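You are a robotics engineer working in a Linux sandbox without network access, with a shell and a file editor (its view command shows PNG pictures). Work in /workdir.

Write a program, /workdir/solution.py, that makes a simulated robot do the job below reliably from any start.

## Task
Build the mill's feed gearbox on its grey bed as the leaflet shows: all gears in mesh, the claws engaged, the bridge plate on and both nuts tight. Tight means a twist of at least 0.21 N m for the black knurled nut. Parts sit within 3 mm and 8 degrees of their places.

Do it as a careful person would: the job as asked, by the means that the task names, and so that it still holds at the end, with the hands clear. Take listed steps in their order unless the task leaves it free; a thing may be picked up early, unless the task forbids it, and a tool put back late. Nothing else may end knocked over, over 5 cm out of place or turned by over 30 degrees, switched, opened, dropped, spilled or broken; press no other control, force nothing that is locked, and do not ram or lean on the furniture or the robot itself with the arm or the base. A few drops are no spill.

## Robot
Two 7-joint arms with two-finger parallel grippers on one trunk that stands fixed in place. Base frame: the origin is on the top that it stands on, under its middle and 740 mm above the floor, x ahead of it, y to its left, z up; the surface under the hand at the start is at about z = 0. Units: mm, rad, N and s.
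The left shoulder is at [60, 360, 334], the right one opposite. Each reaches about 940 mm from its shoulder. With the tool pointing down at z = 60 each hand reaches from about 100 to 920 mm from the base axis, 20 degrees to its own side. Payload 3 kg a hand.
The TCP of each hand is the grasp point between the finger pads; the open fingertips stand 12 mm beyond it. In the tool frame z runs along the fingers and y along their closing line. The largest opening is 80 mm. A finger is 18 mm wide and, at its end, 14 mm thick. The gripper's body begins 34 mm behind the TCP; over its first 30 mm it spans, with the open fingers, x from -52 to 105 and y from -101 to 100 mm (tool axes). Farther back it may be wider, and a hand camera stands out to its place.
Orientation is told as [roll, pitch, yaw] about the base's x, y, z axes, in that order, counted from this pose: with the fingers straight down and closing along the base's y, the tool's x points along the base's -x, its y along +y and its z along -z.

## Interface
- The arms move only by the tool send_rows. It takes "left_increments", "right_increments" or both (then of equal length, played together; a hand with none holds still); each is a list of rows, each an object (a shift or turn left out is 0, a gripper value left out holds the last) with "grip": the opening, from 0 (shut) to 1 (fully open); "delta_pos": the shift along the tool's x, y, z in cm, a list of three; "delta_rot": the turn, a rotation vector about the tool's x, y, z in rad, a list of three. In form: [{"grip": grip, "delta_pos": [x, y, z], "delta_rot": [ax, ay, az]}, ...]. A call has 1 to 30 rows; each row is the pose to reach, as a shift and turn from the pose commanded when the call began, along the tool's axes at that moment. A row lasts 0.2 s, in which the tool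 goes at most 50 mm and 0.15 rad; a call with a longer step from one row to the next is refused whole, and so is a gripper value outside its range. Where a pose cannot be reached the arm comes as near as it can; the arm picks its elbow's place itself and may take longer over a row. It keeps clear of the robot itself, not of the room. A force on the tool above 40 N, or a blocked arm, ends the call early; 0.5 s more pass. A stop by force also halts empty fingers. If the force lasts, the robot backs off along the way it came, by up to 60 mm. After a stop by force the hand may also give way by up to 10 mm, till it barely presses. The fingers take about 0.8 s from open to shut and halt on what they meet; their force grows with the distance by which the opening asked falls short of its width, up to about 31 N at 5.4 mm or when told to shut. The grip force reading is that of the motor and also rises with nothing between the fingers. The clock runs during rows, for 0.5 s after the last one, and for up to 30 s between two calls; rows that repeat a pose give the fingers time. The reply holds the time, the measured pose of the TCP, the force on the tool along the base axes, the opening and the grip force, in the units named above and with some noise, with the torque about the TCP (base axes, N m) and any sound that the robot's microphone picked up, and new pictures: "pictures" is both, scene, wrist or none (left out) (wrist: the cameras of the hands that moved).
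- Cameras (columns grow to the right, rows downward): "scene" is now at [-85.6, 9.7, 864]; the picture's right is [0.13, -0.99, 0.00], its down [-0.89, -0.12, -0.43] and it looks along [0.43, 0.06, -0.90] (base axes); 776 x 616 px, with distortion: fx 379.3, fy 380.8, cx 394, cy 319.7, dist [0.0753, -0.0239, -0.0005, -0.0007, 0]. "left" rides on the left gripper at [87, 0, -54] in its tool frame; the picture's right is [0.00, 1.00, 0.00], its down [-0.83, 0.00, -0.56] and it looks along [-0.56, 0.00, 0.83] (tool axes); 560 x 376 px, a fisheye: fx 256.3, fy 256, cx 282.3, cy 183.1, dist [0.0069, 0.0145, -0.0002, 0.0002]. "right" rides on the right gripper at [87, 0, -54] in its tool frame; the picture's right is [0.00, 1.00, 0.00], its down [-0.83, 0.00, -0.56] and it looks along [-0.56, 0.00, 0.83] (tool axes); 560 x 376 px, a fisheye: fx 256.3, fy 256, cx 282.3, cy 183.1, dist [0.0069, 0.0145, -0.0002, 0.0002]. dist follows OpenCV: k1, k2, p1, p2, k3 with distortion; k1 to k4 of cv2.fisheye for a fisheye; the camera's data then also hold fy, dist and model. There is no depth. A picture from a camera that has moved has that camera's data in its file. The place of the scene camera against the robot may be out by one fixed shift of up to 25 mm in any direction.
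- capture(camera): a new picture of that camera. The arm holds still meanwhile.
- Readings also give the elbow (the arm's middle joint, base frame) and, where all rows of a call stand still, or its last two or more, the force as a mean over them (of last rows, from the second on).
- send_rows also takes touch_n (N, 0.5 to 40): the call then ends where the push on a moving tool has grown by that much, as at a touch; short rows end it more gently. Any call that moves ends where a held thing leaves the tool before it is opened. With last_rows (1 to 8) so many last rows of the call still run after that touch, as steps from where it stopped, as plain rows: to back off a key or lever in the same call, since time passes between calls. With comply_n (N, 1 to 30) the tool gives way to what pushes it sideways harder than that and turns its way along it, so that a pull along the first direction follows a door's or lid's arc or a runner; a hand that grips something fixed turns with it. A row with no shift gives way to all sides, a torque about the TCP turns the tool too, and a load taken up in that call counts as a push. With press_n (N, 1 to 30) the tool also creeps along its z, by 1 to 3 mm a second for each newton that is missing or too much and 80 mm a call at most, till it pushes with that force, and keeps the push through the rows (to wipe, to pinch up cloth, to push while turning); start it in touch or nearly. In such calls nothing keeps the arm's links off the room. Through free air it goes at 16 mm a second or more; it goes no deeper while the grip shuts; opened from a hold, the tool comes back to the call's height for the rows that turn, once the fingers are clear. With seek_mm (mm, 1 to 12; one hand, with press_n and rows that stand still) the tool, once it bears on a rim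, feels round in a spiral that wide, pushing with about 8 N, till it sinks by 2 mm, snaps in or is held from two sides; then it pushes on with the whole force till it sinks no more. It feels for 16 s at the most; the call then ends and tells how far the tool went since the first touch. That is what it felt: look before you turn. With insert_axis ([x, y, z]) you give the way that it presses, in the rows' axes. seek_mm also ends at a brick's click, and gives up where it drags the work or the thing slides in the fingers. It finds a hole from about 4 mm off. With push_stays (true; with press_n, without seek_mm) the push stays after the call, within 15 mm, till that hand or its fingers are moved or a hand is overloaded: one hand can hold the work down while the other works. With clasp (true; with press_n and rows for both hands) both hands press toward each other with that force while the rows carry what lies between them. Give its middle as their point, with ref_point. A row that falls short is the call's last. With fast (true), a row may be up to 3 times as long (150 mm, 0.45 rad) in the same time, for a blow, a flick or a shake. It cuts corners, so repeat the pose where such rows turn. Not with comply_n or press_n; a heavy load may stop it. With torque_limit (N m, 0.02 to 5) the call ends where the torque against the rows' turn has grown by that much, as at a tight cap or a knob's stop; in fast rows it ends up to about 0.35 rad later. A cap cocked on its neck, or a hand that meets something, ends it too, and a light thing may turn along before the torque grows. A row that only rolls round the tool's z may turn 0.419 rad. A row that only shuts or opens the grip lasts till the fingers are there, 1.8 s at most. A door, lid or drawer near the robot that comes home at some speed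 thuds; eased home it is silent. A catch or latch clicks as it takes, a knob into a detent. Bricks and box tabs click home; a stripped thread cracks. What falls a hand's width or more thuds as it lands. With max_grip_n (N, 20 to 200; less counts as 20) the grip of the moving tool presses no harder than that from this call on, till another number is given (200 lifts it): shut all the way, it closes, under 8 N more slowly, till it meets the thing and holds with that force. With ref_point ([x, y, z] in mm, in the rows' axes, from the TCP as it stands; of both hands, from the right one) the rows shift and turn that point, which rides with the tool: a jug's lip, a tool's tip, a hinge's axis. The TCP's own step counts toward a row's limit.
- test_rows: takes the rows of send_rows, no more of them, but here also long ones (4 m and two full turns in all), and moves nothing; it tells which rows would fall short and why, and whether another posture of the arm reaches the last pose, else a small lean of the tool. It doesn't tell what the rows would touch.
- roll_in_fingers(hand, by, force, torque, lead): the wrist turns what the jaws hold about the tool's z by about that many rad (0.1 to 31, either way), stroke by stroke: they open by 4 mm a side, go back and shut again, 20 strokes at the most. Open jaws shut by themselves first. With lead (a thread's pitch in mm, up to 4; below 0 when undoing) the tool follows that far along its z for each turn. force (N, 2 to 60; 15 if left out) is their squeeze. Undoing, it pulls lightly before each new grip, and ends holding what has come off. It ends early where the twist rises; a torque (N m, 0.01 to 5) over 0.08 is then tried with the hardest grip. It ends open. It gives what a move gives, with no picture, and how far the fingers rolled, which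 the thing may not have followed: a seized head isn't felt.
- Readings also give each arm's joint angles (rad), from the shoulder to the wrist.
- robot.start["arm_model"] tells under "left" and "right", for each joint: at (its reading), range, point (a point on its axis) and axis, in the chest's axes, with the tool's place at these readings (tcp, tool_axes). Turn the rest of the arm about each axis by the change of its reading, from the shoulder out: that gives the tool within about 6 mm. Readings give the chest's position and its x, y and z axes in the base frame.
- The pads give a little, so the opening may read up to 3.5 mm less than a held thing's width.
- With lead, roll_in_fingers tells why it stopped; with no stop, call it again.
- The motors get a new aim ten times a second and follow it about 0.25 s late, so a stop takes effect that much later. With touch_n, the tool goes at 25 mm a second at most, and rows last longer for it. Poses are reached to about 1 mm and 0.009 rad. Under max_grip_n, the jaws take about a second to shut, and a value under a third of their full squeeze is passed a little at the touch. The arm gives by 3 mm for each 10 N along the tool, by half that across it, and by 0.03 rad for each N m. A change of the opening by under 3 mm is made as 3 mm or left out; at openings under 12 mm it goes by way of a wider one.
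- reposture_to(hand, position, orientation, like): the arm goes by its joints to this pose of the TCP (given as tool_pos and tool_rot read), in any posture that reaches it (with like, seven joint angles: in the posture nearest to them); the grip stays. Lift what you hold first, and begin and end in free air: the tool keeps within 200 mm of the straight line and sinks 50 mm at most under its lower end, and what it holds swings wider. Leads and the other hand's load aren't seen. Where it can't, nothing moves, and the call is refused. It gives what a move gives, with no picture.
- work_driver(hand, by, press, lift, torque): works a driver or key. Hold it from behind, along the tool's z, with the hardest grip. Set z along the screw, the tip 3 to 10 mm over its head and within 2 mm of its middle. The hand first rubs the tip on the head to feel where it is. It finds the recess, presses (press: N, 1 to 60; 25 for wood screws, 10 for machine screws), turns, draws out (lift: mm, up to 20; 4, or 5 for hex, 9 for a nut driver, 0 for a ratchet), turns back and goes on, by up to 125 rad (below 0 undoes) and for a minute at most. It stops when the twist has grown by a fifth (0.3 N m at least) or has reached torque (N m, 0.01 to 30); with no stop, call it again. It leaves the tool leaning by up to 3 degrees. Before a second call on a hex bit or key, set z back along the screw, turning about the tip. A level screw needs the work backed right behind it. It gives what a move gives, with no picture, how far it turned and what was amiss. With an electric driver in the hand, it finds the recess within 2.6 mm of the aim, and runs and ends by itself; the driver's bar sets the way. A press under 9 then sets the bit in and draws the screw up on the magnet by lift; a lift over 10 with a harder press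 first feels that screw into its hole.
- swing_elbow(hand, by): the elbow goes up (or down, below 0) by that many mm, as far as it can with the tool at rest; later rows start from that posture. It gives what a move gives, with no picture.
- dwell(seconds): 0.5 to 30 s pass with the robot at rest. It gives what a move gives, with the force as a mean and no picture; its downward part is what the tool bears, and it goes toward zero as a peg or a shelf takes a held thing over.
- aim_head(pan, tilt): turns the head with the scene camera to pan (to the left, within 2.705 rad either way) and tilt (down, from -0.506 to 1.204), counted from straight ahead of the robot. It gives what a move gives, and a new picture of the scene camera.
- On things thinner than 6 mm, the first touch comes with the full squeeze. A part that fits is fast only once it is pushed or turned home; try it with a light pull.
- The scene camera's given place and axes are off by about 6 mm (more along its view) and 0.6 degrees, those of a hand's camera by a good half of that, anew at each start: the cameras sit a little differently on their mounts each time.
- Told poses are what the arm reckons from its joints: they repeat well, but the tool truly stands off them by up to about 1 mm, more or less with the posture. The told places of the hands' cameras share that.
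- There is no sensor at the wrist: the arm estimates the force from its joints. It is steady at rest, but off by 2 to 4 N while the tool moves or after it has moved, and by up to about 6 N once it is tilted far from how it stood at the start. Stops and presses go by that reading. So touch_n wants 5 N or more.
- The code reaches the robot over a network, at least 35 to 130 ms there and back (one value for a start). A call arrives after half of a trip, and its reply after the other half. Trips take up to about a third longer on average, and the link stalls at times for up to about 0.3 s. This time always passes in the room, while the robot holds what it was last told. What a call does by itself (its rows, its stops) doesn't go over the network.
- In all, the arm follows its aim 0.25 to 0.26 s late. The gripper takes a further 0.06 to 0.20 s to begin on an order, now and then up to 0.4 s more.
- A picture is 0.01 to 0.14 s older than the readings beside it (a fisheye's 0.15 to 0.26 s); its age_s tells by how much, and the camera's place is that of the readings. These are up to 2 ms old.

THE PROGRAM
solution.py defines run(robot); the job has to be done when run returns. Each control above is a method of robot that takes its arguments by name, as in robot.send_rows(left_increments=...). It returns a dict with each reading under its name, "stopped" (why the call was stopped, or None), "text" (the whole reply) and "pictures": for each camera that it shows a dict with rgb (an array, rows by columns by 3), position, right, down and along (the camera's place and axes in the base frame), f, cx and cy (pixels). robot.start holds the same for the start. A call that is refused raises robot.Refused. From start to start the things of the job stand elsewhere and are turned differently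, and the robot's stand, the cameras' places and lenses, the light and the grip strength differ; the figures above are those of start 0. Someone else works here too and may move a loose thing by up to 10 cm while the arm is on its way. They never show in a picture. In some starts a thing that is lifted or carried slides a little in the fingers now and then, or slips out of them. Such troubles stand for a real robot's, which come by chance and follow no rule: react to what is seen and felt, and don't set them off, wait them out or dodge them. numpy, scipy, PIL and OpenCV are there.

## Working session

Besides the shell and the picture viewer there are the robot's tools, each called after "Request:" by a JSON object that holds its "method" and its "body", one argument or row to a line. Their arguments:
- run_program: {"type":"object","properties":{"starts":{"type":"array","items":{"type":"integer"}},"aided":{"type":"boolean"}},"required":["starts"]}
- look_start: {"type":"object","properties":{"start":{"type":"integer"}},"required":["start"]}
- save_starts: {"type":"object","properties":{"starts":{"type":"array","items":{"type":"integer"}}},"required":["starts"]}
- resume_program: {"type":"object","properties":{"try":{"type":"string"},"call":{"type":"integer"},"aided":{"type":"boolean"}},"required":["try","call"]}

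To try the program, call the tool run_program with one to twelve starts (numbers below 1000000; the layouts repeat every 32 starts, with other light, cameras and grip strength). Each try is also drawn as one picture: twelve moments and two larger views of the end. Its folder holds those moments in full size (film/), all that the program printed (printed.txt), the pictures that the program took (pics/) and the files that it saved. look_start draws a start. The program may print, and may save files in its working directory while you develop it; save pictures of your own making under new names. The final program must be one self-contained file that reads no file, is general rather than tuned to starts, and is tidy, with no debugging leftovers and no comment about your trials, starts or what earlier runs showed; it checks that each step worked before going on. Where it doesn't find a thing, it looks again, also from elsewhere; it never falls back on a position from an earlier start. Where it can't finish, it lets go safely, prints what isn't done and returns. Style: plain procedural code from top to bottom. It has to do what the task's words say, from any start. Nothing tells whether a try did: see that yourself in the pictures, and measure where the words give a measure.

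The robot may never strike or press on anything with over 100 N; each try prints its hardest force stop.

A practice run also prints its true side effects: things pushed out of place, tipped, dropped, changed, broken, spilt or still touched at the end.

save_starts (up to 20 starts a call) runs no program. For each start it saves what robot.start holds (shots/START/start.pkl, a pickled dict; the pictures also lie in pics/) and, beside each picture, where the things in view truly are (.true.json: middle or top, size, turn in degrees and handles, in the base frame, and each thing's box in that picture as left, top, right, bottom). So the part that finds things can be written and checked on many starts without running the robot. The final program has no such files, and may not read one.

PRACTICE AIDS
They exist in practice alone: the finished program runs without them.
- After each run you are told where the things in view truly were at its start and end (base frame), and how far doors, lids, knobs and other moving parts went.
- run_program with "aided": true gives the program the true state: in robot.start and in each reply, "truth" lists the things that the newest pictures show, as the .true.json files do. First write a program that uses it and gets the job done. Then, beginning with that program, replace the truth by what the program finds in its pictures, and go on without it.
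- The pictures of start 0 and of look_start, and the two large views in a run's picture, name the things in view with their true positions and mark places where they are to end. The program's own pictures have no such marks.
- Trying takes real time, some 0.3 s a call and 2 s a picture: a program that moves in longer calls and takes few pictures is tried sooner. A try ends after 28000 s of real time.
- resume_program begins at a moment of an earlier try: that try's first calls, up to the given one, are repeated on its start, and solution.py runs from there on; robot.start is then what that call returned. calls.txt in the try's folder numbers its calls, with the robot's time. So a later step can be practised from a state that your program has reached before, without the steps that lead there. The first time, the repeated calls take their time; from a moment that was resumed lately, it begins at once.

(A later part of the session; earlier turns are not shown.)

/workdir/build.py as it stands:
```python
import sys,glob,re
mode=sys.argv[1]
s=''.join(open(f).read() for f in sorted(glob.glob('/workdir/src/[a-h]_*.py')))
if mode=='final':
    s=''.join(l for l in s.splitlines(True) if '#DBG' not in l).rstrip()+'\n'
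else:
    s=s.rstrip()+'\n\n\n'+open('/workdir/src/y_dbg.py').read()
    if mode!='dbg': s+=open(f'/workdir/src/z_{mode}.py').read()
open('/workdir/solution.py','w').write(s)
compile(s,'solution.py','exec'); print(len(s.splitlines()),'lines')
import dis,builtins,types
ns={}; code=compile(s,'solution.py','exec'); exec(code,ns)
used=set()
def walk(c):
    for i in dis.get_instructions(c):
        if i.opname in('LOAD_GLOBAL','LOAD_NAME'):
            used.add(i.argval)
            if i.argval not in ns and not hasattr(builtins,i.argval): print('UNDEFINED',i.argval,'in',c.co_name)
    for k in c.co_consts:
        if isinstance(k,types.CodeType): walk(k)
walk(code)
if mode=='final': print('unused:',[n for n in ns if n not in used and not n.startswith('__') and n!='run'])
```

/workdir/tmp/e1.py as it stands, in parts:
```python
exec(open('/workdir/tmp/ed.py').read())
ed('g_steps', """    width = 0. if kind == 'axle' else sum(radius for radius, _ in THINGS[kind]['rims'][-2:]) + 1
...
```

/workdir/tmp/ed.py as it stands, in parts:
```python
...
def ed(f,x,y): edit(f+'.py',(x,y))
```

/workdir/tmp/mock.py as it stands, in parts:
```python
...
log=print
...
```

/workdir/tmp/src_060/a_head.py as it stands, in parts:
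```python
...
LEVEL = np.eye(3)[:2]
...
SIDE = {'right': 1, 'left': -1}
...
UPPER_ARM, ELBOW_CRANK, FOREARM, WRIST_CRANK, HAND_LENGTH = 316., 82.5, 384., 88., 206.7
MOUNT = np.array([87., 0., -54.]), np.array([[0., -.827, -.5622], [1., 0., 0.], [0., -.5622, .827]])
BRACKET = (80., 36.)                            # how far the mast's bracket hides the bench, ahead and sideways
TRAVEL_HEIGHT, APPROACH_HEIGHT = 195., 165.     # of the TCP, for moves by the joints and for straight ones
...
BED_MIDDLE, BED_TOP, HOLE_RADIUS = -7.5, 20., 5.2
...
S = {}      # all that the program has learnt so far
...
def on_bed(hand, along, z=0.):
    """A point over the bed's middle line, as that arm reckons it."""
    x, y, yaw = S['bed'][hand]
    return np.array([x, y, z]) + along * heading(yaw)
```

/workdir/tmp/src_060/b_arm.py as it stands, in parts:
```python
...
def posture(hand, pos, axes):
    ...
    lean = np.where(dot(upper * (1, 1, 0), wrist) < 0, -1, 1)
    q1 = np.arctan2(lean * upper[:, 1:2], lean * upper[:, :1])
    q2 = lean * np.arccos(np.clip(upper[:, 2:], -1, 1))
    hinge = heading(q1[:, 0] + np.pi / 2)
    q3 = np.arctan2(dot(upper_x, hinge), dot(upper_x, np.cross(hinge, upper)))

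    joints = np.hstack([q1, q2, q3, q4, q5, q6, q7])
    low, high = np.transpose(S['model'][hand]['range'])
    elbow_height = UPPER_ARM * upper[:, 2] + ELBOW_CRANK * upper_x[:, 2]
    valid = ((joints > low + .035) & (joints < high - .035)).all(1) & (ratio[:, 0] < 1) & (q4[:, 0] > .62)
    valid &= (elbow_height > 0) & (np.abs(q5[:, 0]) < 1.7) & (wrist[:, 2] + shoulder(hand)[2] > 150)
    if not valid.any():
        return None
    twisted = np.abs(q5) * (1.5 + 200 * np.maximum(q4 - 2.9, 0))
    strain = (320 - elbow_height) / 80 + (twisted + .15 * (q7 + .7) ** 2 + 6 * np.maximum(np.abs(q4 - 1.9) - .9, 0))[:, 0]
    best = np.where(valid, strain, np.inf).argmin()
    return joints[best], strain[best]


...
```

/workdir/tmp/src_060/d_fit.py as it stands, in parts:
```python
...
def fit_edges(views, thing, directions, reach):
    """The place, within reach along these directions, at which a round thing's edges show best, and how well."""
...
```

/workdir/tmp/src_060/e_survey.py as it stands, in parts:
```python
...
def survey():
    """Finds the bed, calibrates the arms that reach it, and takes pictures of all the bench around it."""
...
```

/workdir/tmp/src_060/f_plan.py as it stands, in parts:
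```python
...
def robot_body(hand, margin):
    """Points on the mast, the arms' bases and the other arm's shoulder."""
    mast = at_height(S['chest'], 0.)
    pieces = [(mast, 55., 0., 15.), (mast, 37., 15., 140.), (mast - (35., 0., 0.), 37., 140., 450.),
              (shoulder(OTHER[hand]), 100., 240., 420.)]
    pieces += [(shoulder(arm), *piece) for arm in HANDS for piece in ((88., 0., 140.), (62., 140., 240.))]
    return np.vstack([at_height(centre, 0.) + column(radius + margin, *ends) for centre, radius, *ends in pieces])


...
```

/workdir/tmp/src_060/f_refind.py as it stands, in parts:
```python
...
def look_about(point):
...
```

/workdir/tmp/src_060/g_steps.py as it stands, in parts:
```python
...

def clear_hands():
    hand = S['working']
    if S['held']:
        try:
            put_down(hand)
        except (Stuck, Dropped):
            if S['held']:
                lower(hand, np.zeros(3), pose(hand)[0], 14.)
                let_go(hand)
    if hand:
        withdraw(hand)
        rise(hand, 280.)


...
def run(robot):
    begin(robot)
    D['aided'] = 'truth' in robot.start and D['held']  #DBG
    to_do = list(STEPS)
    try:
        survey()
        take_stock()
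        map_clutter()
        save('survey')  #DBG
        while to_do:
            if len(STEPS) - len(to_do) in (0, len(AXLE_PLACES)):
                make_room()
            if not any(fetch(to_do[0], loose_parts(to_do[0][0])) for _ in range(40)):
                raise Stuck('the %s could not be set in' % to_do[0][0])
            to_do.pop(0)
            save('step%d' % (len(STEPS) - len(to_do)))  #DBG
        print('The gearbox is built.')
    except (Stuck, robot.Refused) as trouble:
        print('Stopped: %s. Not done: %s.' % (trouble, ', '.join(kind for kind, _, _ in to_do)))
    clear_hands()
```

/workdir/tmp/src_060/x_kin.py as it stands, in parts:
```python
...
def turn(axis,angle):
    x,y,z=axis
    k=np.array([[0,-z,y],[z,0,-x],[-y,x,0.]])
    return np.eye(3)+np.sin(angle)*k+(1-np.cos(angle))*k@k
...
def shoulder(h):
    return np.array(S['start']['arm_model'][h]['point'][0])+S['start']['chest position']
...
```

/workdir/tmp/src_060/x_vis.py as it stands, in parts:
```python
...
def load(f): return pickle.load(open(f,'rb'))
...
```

```bash
cd /workdir && for d in runs/060_*; do echo "$d refused: $(grep -c refused $d/log.txt) calls: $(wc -l < $d/calls.txt)"; done; grep -h refused runs/060_*/log.txt | sed 's/reposture_to.*//' | awk '{$1=""; print}' | cut -c1-210 | head -70
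```

```text
runs/060_start154 refused: 0 calls: 1038
runs/060_start156 refused: 0 calls: 1170
runs/060_start171 refused: 0 calls: 967
runs/060_start174 refused: 0 calls: 1067
runs/060_start176 refused: 36 calls: 1010
runs/060_start178 refused: 18 calls: 1132
runs/060_start179 refused: 88 calls: 1405
runs/060_start182 refused: 0 calls: 959
runs/060_start184 refused: 8 calls: 1076
runs/060_start189 refused: 49 calls: 1053
runs/060_start190 refused: 85 calls: 1091
runs/060_start191 refused: 54 calls: 995
 right [274.6 157.6 194.9] [354.18 381.98 195. ] [ 1.04 0.22 0.14 2.17 -0.04 0.75 -0.09] [ 1.17 1.08 0.06 0.73 -0.05 1.34 -0.6 ] it found no way there; nothing moved
 right [238.5 27.9 280.1] [354.18 381.98 195. ] [ 1. -0.3 0.14 2.54 0.05 0.9 -0.2 ] [ 1.17 1.08 0.06 0.73 -0.05 1.34 -0.6 ] it found no way there; nothing moved
 right [238.3 27.9 279.8] [354.18 381.98 195. ] [ 1.28 -0.3 -0.14 2.54 -0.06 0.9 0.01] [ 1.17 1.08 0.06 0.73 -0.05 1.34 -0.6 ] it found no way there; nothing moved
 right [238.1 30.6 280.1] [354.18 381.98 195. ] [ 0.97 -0.29 0.17 2.53 0.06 0.9 -0.1 ] [ 1.17 1.08 0.06 0.73 -0.05 1.34 -0.6 ] it found no way there; nothing moved
 right [237.8 30.7 279.4] [354.18 381.98 195. ] [ 1.04 -0.29 0.1 2.53 0.04 0.9 -0.7 ] [ 1.17 1.08 0.06 0.73 -0.05 1.34 -0.6 ] it found no way there; nothing moved
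 right [238.1 27.5 400. ] [354.18 381.98 195. ] [ 0.95 -0.42 0.16 2.33 0.07 1.23 -0.21] [ 1.17 1.08 0.06 0.73 -0.05 1.34 -0.6 ] it found no way there; nothing moved
 right [238. 27.7 400. ] [354.18 381.98 195. ] [ 1.22 -0.41 -0.07 2.32 -0.03 1.23 -0.01] [ 1.17 1.08 0.06 0.73 -0.05 1.34 -0.6 ] it found no way there; nothing moved
 right [238.3 30. 399.5] [354.18 381.98 195. ] [ 0.97 -0.41 0.15 2.32 0.07 1.23 -0.1 ] [ 1.17 1.08 0.06 0.73 -0.05 1.34 -0.6 ] it found no way there; nothing moved
 right [237.8 30.2 399.5] [354.18 381.98 195. ] [ 1.06 -0.41 0.07 2.32 0.03 1.23 -0.69] [ 1.17 1.08 0.06 0.73 -0.05 1.34 -0.6 ] it found no way there; nothing moved
 right [237.8 30.2 399.5] [354.18 381.98 195. ] [ 1.06 -0.41 0.07 2.32 0.03 1.23 -0.69] [ 1.19 1.08 0. 0.73 -0. 1.34 -1.4 ] it found no way there; nothing moved
 right [239. 22.4 279.8] [354.18 381.98 195. ] [ 1.04 -0.31 0.09 2.55 0.04 0.9 -0.7 ] [ 1.19 1.08 0. 0.73 -0. 1.34 -1.4 ] it found no way there; nothing moved
 right [238.8 22.2 280.1] [354.18 381.98 195. ] [ 1.18 -0.31 -0.04 2.55 -0.02 0.9 0. ] [ 1.19 1.08 0. 0.73 -0. 1.34 -1.4 ] it found no way there; nothing moved
 right [237.6 30.2 279.7] [354.18 381.98 195. ] [ 0.97 -0.29 0.17 2.53 0.07 0.9 -0.1 ] [ 1.19 1.08 0. 0.73 -0. 1.34 -1.4 ] it found no way there; nothing moved
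 right [238.2 30.3 279.6] [354.18 381.98 195. ] [ 1.28 -0.29 -0.14 2.53 -0.05 0.9 -1.42] [ 1.19 1.08 0. 0.73 -0. 1.34 -1.4 ] it found no way there; nothing moved
 right [239.4 22.3 400.4] [354.18 381.98 195. ] [ 1.04 -0.43 0.07 2.33 0.03 1.24 -0.7 ] [ 1.19 1.08 0. 0.73 -0. 1.34 -1.4 ] it found no way there; nothing moved
 right [239.4 21.9 400. ] [354.18 381.98 195. ] [ 1.12 -0.43 0.01 2.33 0. 1.23 -0.01] [ 1.19 1.08 0. 0.73 -0. 1.34 -1.4 ] it found no way there; nothing moved
 right [238. 30.5 399.6] [354.18 381.98 195. ] [ 0.97 -0.41 0.15 2.31 0.07 1.23 -0.1 ] [ 1.19 1.08 0. 0.73 -0. 1.34 -1.4 ] it found no way there; nothing moved
 right [237.8 30.5 400.2] [354.18 381.98 195. ] [ 1.26 -0.41 -0.11 2.31 -0.04 1.23 -1.41] [ 1.19 1.08 0. 0.73 -0. 1.34 -1.4 ] it found no way there; nothing moved
 right [237.8 30.5 400.2] [354.18 381.98 195. ] [ 1.26 -0.41 -0.11 2.31 -0.04 1.23 -1.41] [ 1.21 1.08 -0.03 0.73 0.03 1.34 -0.1 ] it found no way there; nothing moved
 right [239.3 22.3 280.7] [354.18 381.98 195. ] [ 1. -0.32 0.13 2.55 0.05 0.91 -1.5 ] [ 1.21 1.08 -0.03 0.73 0.03 1.34 -0.1 ] it found no way there; nothing moved
 right [239.2 22.3 280. ] [354.18 381.98 195. ] [ 1.17 -0.31 -0.04 2.55 -0.02 0.9 0.01] [ 1.21 1.08 -0.03 0.73 0.03 1.34 -0.1 ] it found no way there; nothing moved
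 right [238.3 30.5 279.7] [354.18 381.98 195. ] [ 0.97 -0.29 0.17 2.53 0.06 0.9 -0.09] [ 1.21 1.08 -0.03 0.73 0.03 1.34 -0.1 ] it found no way there; nothing moved
 right [238.3 30.4 279.9] [354.18 381.98 195. ] [ 1.25 -0.29 -0.11 2.53 -0.04 0.9 -0.11] [ 1.21 1.08 -0.03 0.73 0.03 1.34 -0.1 ] it found no way there; nothing moved
 right [238.7 21.8 400. ] [354.18 381.98 195. ] [ 1.01 -0.43 0.11 2.34 0.05 1.23 -1.51] [ 1.21 1.08 -0.03 0.73 0.03 1.34 -0.1 ] it found no way there; nothing moved
 right [239.2 21.9 399.9] [354.18 381.98 195. ] [ 1.13 -0.43 0.01 2.34 0. 1.23 -0.01] [ 1.21 1.08 -0.03 0.73 0.03 1.34 -0.1 ] it found no way there; nothing moved
 right [238.2 30. 399.7] [354.18 381.98 195. ] [ 0.97 -0.41 0.15 2.32 0.07 1.23 -0.11] [ 1.21 1.08 -0.03 0.73 0.03 1.34 -0.1 ] it found no way there; nothing moved
 right [238.2 30. 400. ] [354.18 381.98 195. ] [ 1.31 -0.41 -0.15 2.32 -0.06 1.23 -0.09] [ 1.21 1.08 -0.03 0.73 0.03 1.34 -0.1 ] it found no way there; nothing moved
 right [238.2 30. 400. ] [354.18 381.98 195. ] [ 1.31 -0.41 -0.15 2.32 -0.06 1.23 -0.09] [ 1.23 1.08 -0.09 0.72 0.08 1.34 -0.9 ] it found no way there; nothing moved
 right [239.2 22.6 280.2] [354.18 381.98 195. ] [ 0.98 -0.31 0.15 2.55 0.06 0.91 -0.2 ] [ 1.23 1.08 -0.09 0.72 0.08 1.34 -0.9 ] it found no way there; nothing moved
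 right [239.1 22.2 279.5] [354.18 381.98 195. ] [ 1.18 -0.31 -0.04 2.55 -0.02 0.9 0.01] [ 1.23 1.08 -0.09 0.72 0.08 1.34 -0.9 ] it found no way there; nothing moved
 right [238.2 30.6 279.7] [354.18 381.98 195. ] [ 0.96 -0.29 0.18 2.53 0.07 0.9 -0.1 ] [ 1.23 1.08 -0.09 0.72 0.08 1.34 -0.9 ] it found no way there; nothing moved
 right [237.8 30.6 279.6] [354.18 381.98 195. ] [ 1.2 -0.29 -0.06 2.53 -0.02 0.9 -0.92] [ 1.23 1.08 -0.09 0.72 0.08 1.34 -0.9 ] it found no way there; nothing moved
 right [239. 22.1 400.6] [354.18 381.98 195. ] [ 0.97 -0.43 0.14 2.33 0.06 1.24 -0.2 ] [ 1.23 1.08 -0.09 0.72 0.08 1.34 -0.9 ] it found no way there; nothing moved
 right [239.2 22. 400.5] [354.18 381.98 195. ] [ 1.12 -0.43 0.01 2.33 0. 1.23 -0.01] [ 1.23 1.08 -0.09 0.72 0.08 1.34 -0.9 ] it found no way there; nothing moved
 right [238. 30.6 399.9] [354.18 381.98 195. ] [ 0.97 -0.41 0.15 2.31 0.06 1.23 -0.1 ] [ 1.23 1.08 -0.09 0.72 0.08 1.34 -0.9 ] it found no way there; nothing moved
 right [237.7 30.3 400.1] [354.18 381.98 195. ] [ 1.2 -0.41 -0.04 2.32 -0.02 1.23 -0.91] [ 1.23 1.08 -0.09 0.72 0.08 1.34 -0.9 ] it found no way there; nothing moved
 right [355.3 360.1 194.7] [355. 359.57 195. ] [ 1.16 0.93 0.04 1. -0.04 1.22 -1.8 ] [ 1.26 0.92 -0.14 1.01 0.12 1.21 -1.6 ] it found no way there; nothing moved
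 right [237.9 28.3 280.2] [355. 359.57 195. ] [ 1.28 -0.3 -0.14 2.53 -0.05 0.91 -1.82] [ 1.26 0.92 -0.14 1.01 0.12 1.21 -1.6 ] it found no way there; nothing moved
 right [238.1 28.4 279.9] [355. 359.57 195. ] [ 1.25 -0.3 -0.11 2.54 -0.04 0.9 -0.01] [ 1.26 0.92 -0.14 1.01 0.12 1.21 -1.6 ] it found no way there; nothing moved
 right [238.1 28.4 280. ] [355. 359.57 195. ] [ 1.25 -0.3 -0.11 2.54 -0.04 0.9 -0.01] [ 1.26 0.92 -0.14 1.01 0.12 1.21 -1.6 ] it found no way there; nothing moved
 right [237.8 28.6 279.9] [355. 359.57 195. ] [ 1.11 -0.3 0.03 2.54 0.01 0.9 -1.6 ] [ 1.26 0.92 -0.14 1.01 0.12 1.21 -1.6 ] it found no way there; nothing moved
 right [238.3 28.4 400. ] [355. 359.57 195. ] [ 1.29 -0.41 -0.13 2.32 -0.05 1.23 -1.81] [ 1.26 0.92 -0.14 1.01 0.12 1.21 -1.6 ] it found no way there; nothing moved
 right [238.5 28.5 399.6] [355. 359.57 195. ] [ 1.23 -0.41 -0.08 2.32 -0.03 1.23 -0.01] [ 1.26 0.92 -0.14 1.01 0.12 1.21 -1.6 ] it found no way there; nothing moved
 right [238.6 28.5 399.6] [355. 359.57 195. ] [ 1.23 -0.41 -0.08 2.32 -0.03 1.23 -0.02] [ 1.26 0.92 -0.14 1.01 0.12 1.21 -1.6 ] it found no way there; nothing moved
 right [237.9 28.3 399.6] [355. 359.57 195. ] [ 1.11 -0.41 0.02 2.32 0.01 1.24 -1.61] [ 1.26 0.92 -0.14 1.01 0.12 1.21 -1.6 ] it found no way there; nothing moved
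 right [354.9 359.9 194.9] [355. 359.57 195. ] [ 1.17 0.92 0.02 1. -0.01 1.22 -1.29] [ 1.22 0.92 -0.07 1.01 0.06 1.21 -2.1 ] it found no way there; nothing moved
 right [238.2 28.5 280.1] [355. 359.57 195. ] [ 1.22 -0.3 -0.07 2.54 -0.03 0.9 -1.31] [ 1.22 0.92 -0.07 1.01 0.06 1.21 -2.1 ] it found no way there; nothing moved
 right [238.6 28.6 279.7] [355. 359.57 195. ] [ 1.25 -0.29 -0.11 2.53 -0.04 0.9 -0.01] [ 1.22 0.92 -0.07 1.01 0.06 1.21 -2.1 ] it found no way there; nothing moved
 right [238.5 28.7 279.7] [355. 359.57 195. ] [ 1.25 -0.29 -0.11 2.53 -0.04 0.9 -0.02] [ 1.22 0.92 -0.07 1.01 0.06 1.21 -2.1 ] it found no way there; nothing moved
 right [237.9 28.6 279.7] [355. 359.57 195. ] [ 1.21 -0.29 -0.06 2.53 -0.02 0.9 -2.1 ] [ 1.22 0.92 -0.07 1.01 0.06 1.21 -2.1 ] it found no way there; nothing moved
 right [238.4 28.6 400.3] [355. 359.57 195. ] [ 1.21 -0.41 -0.06 2.32 -0.03 1.23 -1.31] [ 1.22 0.92 -0.07 1.01 0.06 1.21 -2.1 ] it found no way there; nothing moved
 right [238.1 28.5 399.9] [355. 359.57 195. ] [ 1.21 -0.41 -0.06 2.32 -0.03 1.23 -0.02] [ 1.22 0.92 -0.07 1.01 0.06 1.21 -2.1 ] it found no way there; nothing moved
 right [238. 28.5 400. ] [355. 359.57 195. ] [ 1.21 -0.41 -0.06 2.32 -0.03 1.23 -0.02] [ 1.22 0.92 -0.07 1.01 0.06 1.21 -2.1 ] it found no way there; nothing moved
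 right [238.1 28.9 399.8] [355. 359.57 195. ] [ 1.2 -0.41 -0.05 2.32 -0.02 1.23 -2.1 ] [ 1.22 0.92 -0.07 1.01 0.06 1.21 -2.1 ] it found no way there; nothing moved
 right [ 368.7 -327.2 195.6] [ 322.8 -195.57 195. ] [-2.02 -0.19 1.79 2.48 0.63 1.6 0.22] [-0.84 0.16 1.11 2.46 0.35 1.5 0.4 ] it found no way there; nothing moved
 right [ 368.7 -327.2 195.6] [ 477.55 -314.75 280. ] [-2.02 -0.19 1.79 2.48 0.63 1.6 0.22] [-0.88 0.19 0.73 2.12 0.49 1.68 0.6 ] it found no way there; nothing moved
 right [311.4 -23.6 280. ] [426.74 130.97 195. ] [ 0.9 -0.32 0.03 2.56 0.01 0.9 -0.01] [ 2. 1.19 -1.39 1.65 0.78 1.45 1.8 ] it found no way there; nothing moved
 right [311. -23.1 280. ] [426.74 130.97 195. ] [ 2.43 -0.55 -1.26 2.31 -0.72 1.5 -3.42] [ 2. 1.19 -1.39 1.65 0.78 1.45 1.8 ] it found no way there; nothing moved
 right [311.1 -23.8 400. ] [426.74 130.97 195. ] [ 0.9 -0.43 0.03 2.34 0.01 1.24 -0.01] [ 2. 1.19 -1.39 1.65 0.78 1.45 1.8 ] it found no way there; nothing moved
 right [311.8 -23.3 400.2] [426.74 130.97 195. ] [ 2.71 0.9 -2. 2.13 0.37 1.6 1.76] [ 2. 1.19 -1.39 1.65 0.78 1.45 1.8 ] it found no way there; nothing moved
 right [311.8 -23.3 400.2] [426.74 130.97 195. ] [ 2.71 0.9 -2. 2.13 0.37 1.6 1.76] [ 2. 1.11 -1.35 1.7 0.77 1.38 1.8 ] it found no way there; nothing moved
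 right [311.5 -23.3 279.8] [426.74 130.97 195. ] [ 2.44 -0.55 -1.27 2.3 -0.72 1.51 -3.42] [ 2. 1.11 -1.35 1.7 0.77 1.38 1.8 ] it found no way there; nothing moved
 right [311.6 -23.8 280.2] [426.74 130.97 195. ] [ 0.91 -0.32 0.02 2.56 0. 0.9 -0. ] [ 2. 1.11 -1.35 1.7 0.77 1.38 1.8 ] it found no way there; nothing moved
 right [311.6 -23.8 280.3] [426.74 130.97 195. ] [ 0.91 -0.32 0.02 2.56 0. 0.9 -0.01] [ 2. 1.11 -1.35 1.7 0.77 1.38 1.8 ] it found no way there; nothing moved
 right [311.6 -23.9 280.4] [426.74 130.97 195. ] [ 2.37 -0.58 -1.22 2.34 -0.73 1.45 -3.42] [ 2. 1.11 -1.35 1.7 0.77 1.38 1.8 ] it found no way there; nothing moved
 right [311.8 -23.6 399.9] [426.74 130.97 195. ] [ 2.71 0.91 -2.01 2.13 0.38 1.6 1.75] [ 2. 1.11 -1.35 1.7 0.77 1.38 1.8 ] it found no way there; nothing moved
 right [311.7 -23.9 399.7] [426.74 130.97 195. ] [ 0.9 -0.43 0.02 2.34 0.01 1.24 -0.01] [ 2. 1.11 -1.35 1.7 0.77 1.38 1.8 ] it found no way there; nothing moved
 right [311.7 -23.8 399.7] [426.74 130.97 195. ] [ 0.9 -0.43 0.02 2.34 0.01 1.24 -0.01] [ 2. 1.11 -1.35 1.7 0.77 1.38 1.8 ] it found no way there; nothing moved
 right [311. -22.8 399.9] [426.74 130.97 195. ] [-0.35 -0.81 1.09 2.16 0.35 1.55 1.82] [ 2. 1.11 -1.35 1.7 0.77 1.38 1.8 ] it found no way there; nothing moved
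 right [311. -22.8 399.9] [426.74 130.97 195. ] [-0.35 -0.81 1.09 2.16 0.35 1.55 1.82] [ 2. 1.22 -1.4 1.63 0.78 1.48 1.8 ] it found no way there; nothing moved
```

```bash
cd /workdir && cat runs/060_start179/printed.txt | head; ls runs/060_start179 | head -20; cat tmp/g.sh; cat tmp/ed.py; python3 - <<'E'
import pickle
s=pickle.load(open('shots/0/start.pkl','rb'))
print(s['arm_model']['right']['range'])
E
```

```text
The gearbox is built.
calls.txt
film
film.png
log.txt
pics
printed.txt
solution.py
step1.state
step10.state
step11.state
step12.state
step13.state
step14.state
step15.state
step16.state
step2.state
step3.state
step4.state
step5.state
step6.state
for d in "$@"; do echo == $d; grep -E "LET FALL|DROPPED|CANDIDATE|FAILED|MOVED|put down|refused|ON PIN|turned|STOP|DRAG|dragged|SOUND|SLID|PLATE|lean [1-9].* cost" $d/log.txt | grep -v "it sank and bears" | sed 's/; the commanded pose.*//; s/stopped in row [0-9]* ([a-z]* hand)://; s/1\.5707963267948966/1.57/; s/3\.141592653589793/3.14/; s/  */ /g' | cut -c1-170 | head -${N:-40}; done
def edit(f,*pairs):
    f='/workdir/src/'+f; s=open(f).read()
    for x,y in pairs:
        assert s.count(x)==1,(x,s.count(x)); s=s.replace(x,y)
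    open(f,'w').write(s)
def between(f,a,b,new):
    f='/workdir/src/'+f; s=open(f).read()
    i=s.index(a); j=s.index(b,i+1) if b else len(s)
    open(f,'w').write(s[:i]+new+s[j:])
def ed(f,x,y): edit(f+'.py',(x,y))
[[-2.86234, 2.86234], [-1.72788, 1.72788], [-2.86234, 2.86234], [0.10472, 3.03687], [-2.86234, 2.86234], [-0.57596, 3.12414], [-3.64774, 2.07694]]
```

```bash
cd /workdir && head -5 runs/060_start179/calls.txt | cut -c1-400; grep -m3 reposture runs/060_start179/calls.txt | cut -c1-400; cat tmp/mock.py | head -60
```

```text
1 4.0 s reposture_to
2 5.8 s reposture_to
3 6.8 s send_rows
4 8.6 s reposture_to
5 9.6 s send_rows
1 4.0 s reposture_to
2 5.8 s reposture_to
4 8.6 s reposture_to
import sys,pickle,time
exec(open('/workdir/solution.py').read())
log=print
def load(path):
    S.clear(); S.update(pickle.load(open(path,'rb'))); S['reading']={}; S['views']=[]
def show(p): return p and ('%.1f'%p[0],p[2],p[3]['name'],'later',np.array(p[3]['later']),p[4])
```

```bash
cd /workdir && cat > tmp/el.py <<'E'
exec(open('/workdir/tmp/mock.py').read())
import glob,re
load('/workdir/runs/060_start179/survey.state')
def chain(hand,joints):
    m=S['model'][hand]; pts=[np.array(p,float) for p in m['point']]; out=[]
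    for i in range(7):
        p=pts[i].copy()
        for point,axis,angle in list(zip(m['point'],m['axis'],joints-m['at']))[:i][::-1]:
            p=point+turn(axis,angle)@(p-point)
        out.append(p+S['chest'])
    return out
seen=set()
rows=[]
for f in sorted(glob.glob('/workdir/runs/0[4-6]*/log.txt')):
    for l in open(f):
        if 'refused' in l:
            hand=l.split()[1]
            a=[np.array(x.split(),float) for x in re.findall(r'\[([^\]]*)\]',l)[:4]]
            if len(a)<4: continue
            key=(f,hand,tuple(a[1].round()),tuple(a[3].round(1)))
            rows.append((key,a))
from collections import Counter
c=Counter(k for k,_ in rows)
for k,a in rows:
    if k in seen or c[k]<5: continue
    seen.add(k)
    hand=k[1]; q=a[3]
    mir=np.array([SIDE[hand],1,SIDE[hand],1,SIDE[hand],1,1.])
    ch=chain(hand,q)
    print(k[0][14:27],hand,c[k],a[1].round(),q,'elbow',ch[3].round(),'wrist',ch[5].round())
E
python3 tmp/el.py | cut -c1-200 | awk 'NR%2==0' | head -90
```

```text
040_start105/ right 5 [364. 378. 195.] [ 1.36  0.93 -0.24  1.06  0.04  1.06 -2.2 ] elbow [142. -70. 459.] wrist [290. 287. 385.]
040_start105/ left 5 [267. -64. 195.] [ 1.74  0.74 -0.59  1.62 -0.09  1.94 -0.5 ] elbow [ 61.  92. 521.] wrist [ 226. -221.  351.]
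040_start112/ right 5 [354. 382. 195.] [ 1.19  1.08  0.    0.73 -0.    1.34 -1.4 ] elbow [178. -65. 410.] wrist [324. 299. 399.]
040_start112/ right 5 [354. 382. 195.] [ 1.23  1.08 -0.09  0.73  0.08  1.34 -0.9 ] elbow [173. -63. 410.] wrist [321. 300. 400.]
040_start112/ right 5 [354. 382. 195.] [ 1.3   0.89 -0.13  1.12 -0.04  0.99 -2.4 ] elbow [150. -77. 469.] wrist [290. 280. 383.]
040_start112/ right 5 [354. 382. 195.] [ 1.38  0.99 -0.27  0.94  0.04  1.17 -1.9 ] elbow [140. -62. 441.] wrist [281. 301. 391.]
040_start96/l right 5 [418. 113. 195.] [ 0.97  0.3  -0.05  2.04  0.02  0.8  -0.4 ] elbow [ 161. -220.  612.] wrist [364.  43. 404.]
040_start96/l right 5 [418. 113. 195.] [ 0.84  0.3   0.09  2.04 -0.04  0.8  -0.1 ] elbow [ 169. -227.  612.] wrist [365.  43. 404.]
042_start121/ left 5 [ 355. -365.  195.] [ 1.21  0.95 -0.04  0.96  0.03  1.23 -0.9 ] elbow [171.  76. 451.] wrist [ 318. -285.  401.]
044_start125/ left 10 [ 355. -364.  195.] [ 1.24  0.95 -0.09  0.96  0.08  1.23 -1.4 ] elbow [166.  74. 451.] wrist [ 315. -286.  402.]
044_start125/ left 5 [ 277. -160.  195.] [ 1.23  0.78 -0.04  1.27 -0.05  1.94 -0.1 ] elbow [157.  96. 501.] wrist [ 296. -256.  397.]
044_start127/ right 5 [355. 376. 195.] [ 1.19  1.02  0.    0.83 -0.    1.29 -1.1 ] elbow [176. -70. 429.] wrist [322. 294. 403.]
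044_start127/ right 5 [355. 376. 195.] [ 1.14  1.02  0.11  0.83 -0.1   1.29 -2.9 ] elbow [182. -73. 430.] wrist [323. 293. 404.]
044_start127/ right 5 [350. 414. 195.] [ 1.25  1.   -0.08  0.92  0.08  1.02 -3.2 ] elbow [164. -68. 436.] wrist [306. 295. 382.]
044_start127/ right 5 [350. 414. 195.] [ 1.26  1.01 -0.07  0.9   0.01  1.03 -2.9 ] elbow [161. -65. 432.] wrist [296. 300. 383.]
045_start133/ left 5 [ 355. -365.  195.] [ 1.22  0.95 -0.07  0.96  0.06  1.23 -0.1 ] elbow [170.  76. 451.] wrist [ 322. -283.  402.]
045_start133/ right 5 [267.  63. 195.] [ 1.74  0.74 -0.59  1.62 -0.09  1.94 -0.5 ] elbow [ 61. -92. 521.] wrist [226. 221. 351.]
049_start131/ left 5 [ 346. -432.  195.] [ 1.24  0.96 -0.02  1.05 -0.02  0.78  0.1 ] elbow [161.  71. 448.] wrist [ 291. -289.  359.]
049_start140/ right 5 [355. 358. 195.] [ 1.24  0.91 -0.1   1.03  0.09  1.21 -1.1 ] elbow [165. -79. 463.] wrist [318. 278. 403.]
049_start143/ left 10 [ 355. -366.  195.] [ 1.25  0.96 -0.12  0.95  0.1   1.24 -1.1 ] elbow [166.  73. 448.] wrist [ 318. -286.  400.]
049_start143/ left 5 [ 355. -366.  195.] [ 1.26  0.96 -0.15  0.95  0.13  1.24  0.2 ] elbow [165.  73. 448.] wrist [ 321. -284.  401.]
049_start143/ left 5 [ 355. -363.  195.] [ 1.18  0.94  0.01  0.98 -0.01  1.22 -0.1 ] elbow [175.  79. 454.] wrist [ 321. -282.  400.]
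049_start145/ left 5 [ 355. -362.  195.] [ 1.23  0.93 -0.08  0.99  0.07  1.22  0.5 ] elbow [167.  77. 457.] wrist [ 318. -282.  404.]
058_start163/ left 9 [ 346. -432.  195.] [ 1.24  0.96 -0.02  1.05 -0.02  0.78  0.1 ] elbow [161.  71. 448.] wrist [ 291. -289.  359.]
058_start163/ left 9 [ 348. -425.  195.] [ 1.16  0.94  0.07  1.09  0.05  0.78 -0.3 ] elbow [176.  79. 454.] wrist [ 309. -278.  358.]
058_start163/ left 9 [ 348. -426.  195.] [ 1.25  0.94 -0.03  1.08 -0.09  0.78  0.3 ] elbow [158.  72. 454.] wrist [ 287. -287.  362.]
058_start163/ left 9 [ 361. -418.  195.] [ 1.25  0.93 -0.06  1.09 -0.1   0.79  0.4 ] elbow [160.  74. 457.] wrist [ 298. -282.  365.]
058_start163/ left 9 [ 356. -414.  195.] [ 1.4   0.96 -0.27  1.06  0.    0.87  0.7 ] elbow [133.  64. 450.] wrist [ 275. -293.  367.]
058_start163/ left 9 [ 345. -437.  195.] [ 1.17  0.99  0.1   1.   -0.05  0.8  -0.1 ] elbow [173.  72. 439.] wrist [ 297. -292.  359.]
058_start163/ left 9 [ 344. -440.  195.] [ 1.31  1.   -0.14  0.98  0.13  0.82  0.  ] elbow [151.  63. 436.] wrist [ 287. -298.  361.]
058_start163/ left 9 [ 358. -415.  195.] [ 1.29  0.94 -0.09  1.08 -0.15  0.84 -2.5 ] elbow [151.  70. 454.] wrist [ 283. -288.  363.]
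058_start163/ left 9 [ 363. -421.  195.] [ 1.3   0.95 -0.14  1.08  0.07  0.77 -3.  ] elbow [153.  70. 451.] wrist [ 294. -285.  358.]
058_start163/ left 9 [ 346. -432.  195.] [ 1.16  0.88  0.08  1.29  0.05  0.43 -0.2 ] elbow [172.  86. 472.] wrist [ 292. -258.  324.]
058_start163/ left 9 [ 346. -432.  195.] [ 1.06  0.9   0.22  1.27  0.04  0.47 -0.4 ] elbow [190.  92. 467.] wrist [ 300. -258.  326.]
058_start163/ left 9 [ 346. -432.  195.] [ 1.26  0.91 -0.05  1.19 -0.01  0.6   0.1 ] elbow [156.  76. 463.] wrist [ 285. -274.  341.]
058_start163/ left 9 [ 346. -432.  195.] [ 1.31  0.92 -0.11  1.17 -0.05  0.62  0.3 ] elbow [146.  71. 460.] wrist [ 277. -280.  343.]
060_start176/ right 9 [354. 382. 195.] [ 1.19  1.08  0.    0.73 -0.    1.34 -1.4 ] elbow [178. -65. 410.] wrist [324. 299. 399.]
060_start176/ right 9 [354. 382. 195.] [ 1.23  1.08 -0.09  0.72  0.08  1.34 -0.9 ] elbow [173. -63. 410.] wrist [320. 301. 404.]
060_start178/ right 9 [355. 360. 195.] [ 1.22  0.92 -0.07  1.01  0.06  1.21 -2.1 ] elbow [169. -79. 460.] wrist [321. 279. 403.]
060_start179/ right 9 [427. 131. 195.] [ 2.    1.22 -1.4   1.63  0.78  1.48  1.8 ] elbow [  8. -52. 429.] wrist [324. 179. 388.]
060_start179/ right 5 [428. 159. 195.] [ 1.95  1.34 -1.47  1.49  0.89  1.6   1.8 ] elbow [ 22. -42. 398.] wrist [325. 207. 387.]
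060_start179/ right 5 [429. 180. 195.] [ 1.92  1.32 -1.45  1.43  0.9   1.58  1.8 ] elbow [ 31. -42. 403.] wrist [327. 217. 393.]
060_start184/ right 7 [318. 216. 195.] [ 2.39  0.83 -1.18  2.19  0.01  0.24 -1.9 ] elbow [ -74. -131.  524.] wrist [170.  98. 318.]
060_start189/ left 18 [ 355. -365.  195.] [ 1.19  0.95 -0.    0.96  0.    1.23  0.2 ] elbow [173.  77. 451.] wrist [ 318. -285.  401.]
060_start190/ left 9 [ 344. -441.  195.] [ 1.21  1.01  0.02  0.95  0.09  0.84 -0.3 ] elbow [168.  68. 432.] wrist [ 300. -296.  363.]
060_start190/ left 9 [ 342. -447.  195.] [ 1.17  1.08  0.09  0.83  0.09  0.92 -0.5 ] elbow [177.  65. 411.] wrist [ 310. -301.  361.]
060_start190/ left 9 [ 344. -441.  195.] [ 1.27  1.01 -0.05  0.96 -0.03  0.83  0.2 ] elbow [156.  64. 432.] wrist [ 283. -301.  359.]
060_start190/ left 9 [ 343. -442.  195.] [ 1.25  1.01 -0.03  0.96 -0.02  0.82 -3.  ] elbow [161.  65. 432.] wrist [ 290. -298.  359.]
060_start190/ left 9 [ 345. -436.  195.] [ 1.27  1.01 -0.04  0.95 -0.15  0.87 -2.6 ] elbow [155.  63. 432.] wrist [ 280. -303.  363.]
060_start191/ right 9 [354. 376. 195.] [ 1.2   1.02 -0.02  0.83  0.01  1.29 -3.2 ] elbow [175. -69. 429.] wrist [321. 294. 403.]
060_start191/ right 9 [350. 415. 195.] [ 1.25  1.   -0.07  0.92  0.08  1.02 -3.2 ] elbow [163. -67. 435.] wrist [303. 296. 382.]
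060_start191/ right 9 [350. 415. 195.] [ 1.26  1.01 -0.07  0.9   0.01  1.03 -2.9 ] elbow [161. -65. 432.] wrist [296. 300. 383.]
```

View /workdir/runs/060_start176/film.png

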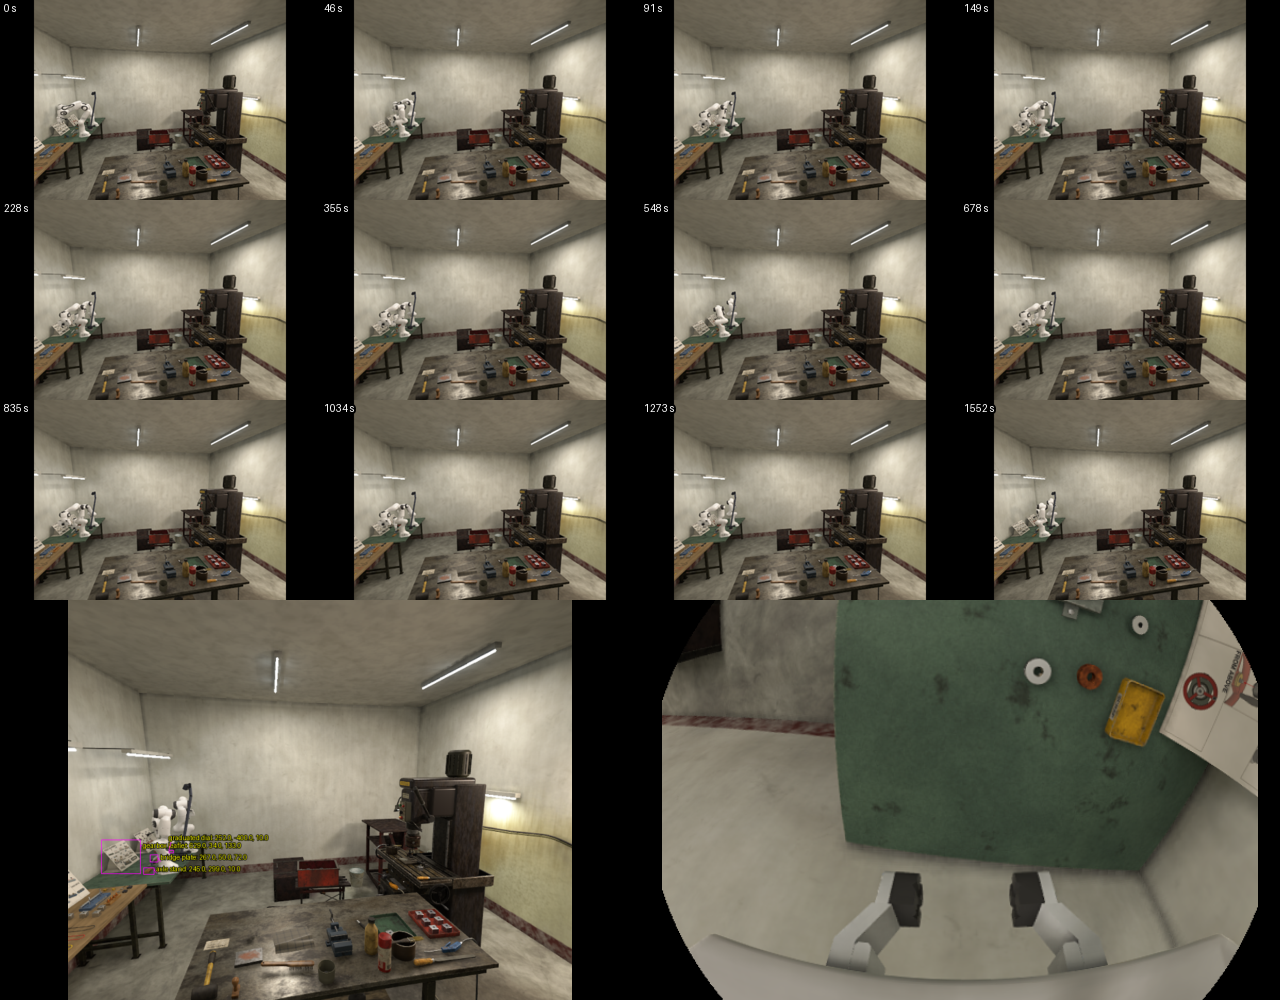

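```bash
cd /workdir && python3 - <<'E'
exec(open('/workdir/tmp/ed.py').read())
ed('b_arm', """    elbow_height = UPPER_ARM * upper[:, 2] + ELBOW_CRANK * upper_x[:, 2]
    valid = ((joints > low + .035) & (joints < high - .035)).all(1) & (ratio[:, 0] < 1) & (q4[:, 0] > .62)
    valid &= (elbow_height > 0) & (np.abs(q5[:, 0]) < 1.7) & (wrist[:, 2] + shoulder(hand)[2] > 150)
""", """    elbow = UPPER_ARM * upper + ELBOW_CRANK * upper_x
    from_mast = np.linalg.norm((shoulder(hand) + elbow * mirror - S['chest'] - MAST)[:, :2], axis=1)
    valid = ((joints > low + .035) & (joints < high - .035)).all(1) & (ratio[:, 0] < 1) & (q4[:, 0] > .62)
    valid &= (elbow[:, 2] > 0) & (from_mast > 110) & (np.abs(q5[:, 0]) < 1.7) & (wrist[:, 2] + shoulder(hand)[2] > 150)
""")
ed('b_arm', "(320 - elbow_height) / 80", "(320 - elbow[:, 2]) / 80")
ed('a_head', """BRACKET = (80., 36.)  ""","""MAST = np.array([-35., 0., 0.])                 # where its upper part stands, from the chest
BRACKET = (80., 36.)  """)
ed('f_plan', "(mast - (35., 0., 0.), 37., 140., 450.)", "(mast + MAST, 37., 140., 450.)")
ed('g_steps', """def clear_hands():
""", """def check_nuts():
    \"\"\"Looks at the finished gearbox once more, and says so if a nut does not show on its stud.\"\"\"
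    views = look_about(on_bed(S['working'], BED_MIDDLE))
    for nut in [thing for thing in S['things'] if thing['kind'] == 'nut']:
        log('   last look', [fit_edges([view], nut, LEVEL, 2.) for view in views])  #DBG
        if all(fit_edges([view], nut, LEVEL, 2.)[1] < .2 for view in views):
            print('A nut does not show on its stud.')


def clear_hands():
""")
ed('g_steps', """        print('The gearbox is built.')
""", """        check_nuts()
        print('The gearbox is built.')
""")
E
python3 build.py dbg; cat tmp/a5.py | head -40; cat tmp/seq.py | head -40
```

```text
1937 lines
exec(open('/workdir/tmp/mock.py').read())
load('/workdir/runs/049_start122/step3.state'); S['held']=None
th=[t for t in loose_parts('nut') if t['place'][1]>300][0]; th['failed']=set()
for tilt in TILTS:
  for hand in S['hands']:
    pts=obstacles(hand,th)
    for g in grips_for(th,tilt):
        w=ways_to_part(hand,pts,th,g)
        if w: print(hand,g['name'],[(round(c),round(np.degrees(yaw_of(ax))),p.round()) for c,p,ax in w[:5]])
exec(open('/workdir/tmp/mock.py').read())
import glob,re,collections
L=collections.defaultdict(list)
for f in sorted(glob.glob('/workdir/runs/0[3-9]*/survey.state')):
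    m=re.search(r'runs/(\d+)_start(\d+)',f); L[int(m[2])%32].append(f)
def d(p,th): return '%s %s '%(th['kind'][:6],th['place'][:2].round())+('NONE' if p is None else '%.0f %s t%.2f%s'%(p[0],p[2][0],p[3]['tilt'],'' if p[4] else ' detour'))
for k in ([int(a) for a in sys.argv[1:]] or sorted(L)):
    load(L[k][-1]); S['held']=None; S['unreached']=set(); out=[]; t0=time.time()
    for kind,n in {s[0]:n for n,s in enumerate(STEPS) if s[0]!='axle'}.items():
        for th in loose_parts(kind):
            p=best_plan(STEPS[n],[th],STEPS[:n])
            if not p or p[0]>30:
                now=best_plan(STEPS[n],[th]); out.append('EARLY '+d(p,th)+' now '+d(now,th))
                if now: th['place']=free_places(now[2],th,obstacles(now[2],th,STEPS[:-3]),[0.])[0][0]; th['yaw']=0.
    for step in STEPS:
        p=best_plan(step,loose_parts(step[0])); th=p[1] if p else loose_parts(step[0])[0]
        if not p or p[0]>16 or not p[4]: out.append(d(p,th))
        th.update(place=on_bed(S['hands'][0],step[1],step[2]),yaw=S['bed'][S['hands'][0]][2],loose=False)
    print('L%d'%k,'%.0fs'%(time.time()-t0),'; '.join(out),flush=True)
```

```bash
cd /workdir && time timeout 560 python3 tmp/seq.py 2>&1 | cut -c1-260
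```

```text
L0 32s spacer [242. -97.] 18 l t0.20
L1 12s 
L2 16s 
L3 17s 
L4 16s EARLY plate [340. -57.] NONE now plate [340. -57.] 19 r t0.00
L5 17s EARLY plate [340. -51.] NONE now plate [340. -51.] 20 r t0.00
L6 12s 
L7 12s 
L8 18s 
L9 12s 
L10 12s 
L11 12s 
L12 21s EARLY spacer [184. 290.] NONE now spacer [184. 290.] 12 r t-0.35; EARLY pillar [214. 376.] 43 l t0.80 now pillar [214. 376.] 32 l t0.80
L13 14s steel  [ 208. -399.] 25 r t0.80 detour
L14 11s 
L15 14s EARLY bush [134. 256.] 40 l t0.90 now bush [134. 256.] 18 r t-0.45
L16 13s 
L17 13s EARLY steel  [ 160. -464.] 36 r t0.80 detour now steel  [ 160. -464.] 18 r t0.70; EARLY plate [ 354. -166.] NONE now plate [ 354. -166.] 8 l t0.00
L18 12s EARLY plate [348.  98.] NONE now plate [348.  98.] 10 l t0.00
L19 20s EARLY plate [ 364. -148.] NONE now plate [ 364. -148.] 5 l t0.00
L20 17s EARLY plate [ 348. -109.] NONE now plate [ 348. -109.] 10 r t0.00
L21 19s EARLY steel  [188. 291.] 32 l t0.80 detour now steel  [188. 291.] 18 l t0.70; EARLY brass  [108. 473.] 34 l t1.00 detour now brass  [108. 473.] 12 l t0.90; EARLY plate [362. 539.] NONE now plate [362. 539.] 8 l t0.00; EARLY nut [210. 607.] NONE now nut
L22 15s EARLY plate [ 362. -100.] NONE now plate [ 362. -100.] 5 r t0.00
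L23 17s 
L24 14s steel  [  48. -200.] 17 l t0.35
L25 13s EARLY plate [350.  39.] NONE now plate [350.  39.] 8 l t0.00
L26 22s EARLY nut [166. 311.] NONE now nut [166. 311.] 42 r t-0.35
L27 15s EARLY brass  [ 180. -321.] 37 r t1.00 detour now brass  [ 180. -321.] 12 l t-0.45; EARLY plate [ 362. -103.] NONE now plate [ 362. -103.] 6 r t0.00
L28 20s EARLY bush [ 70. 249.] NONE now bush [ 70. 249.] 17 l t0.90; EARLY plate [336. -81.] NONE now plate [336. -81.] NONE; steel  [  96. -225.] 24 l t-0.35 detour; plate [336. -81.] NONE
L29 13s 
L30 17s 
L31 20s 
real	8m30.939s
user	8m30.720s
sys	0m0.269s
```

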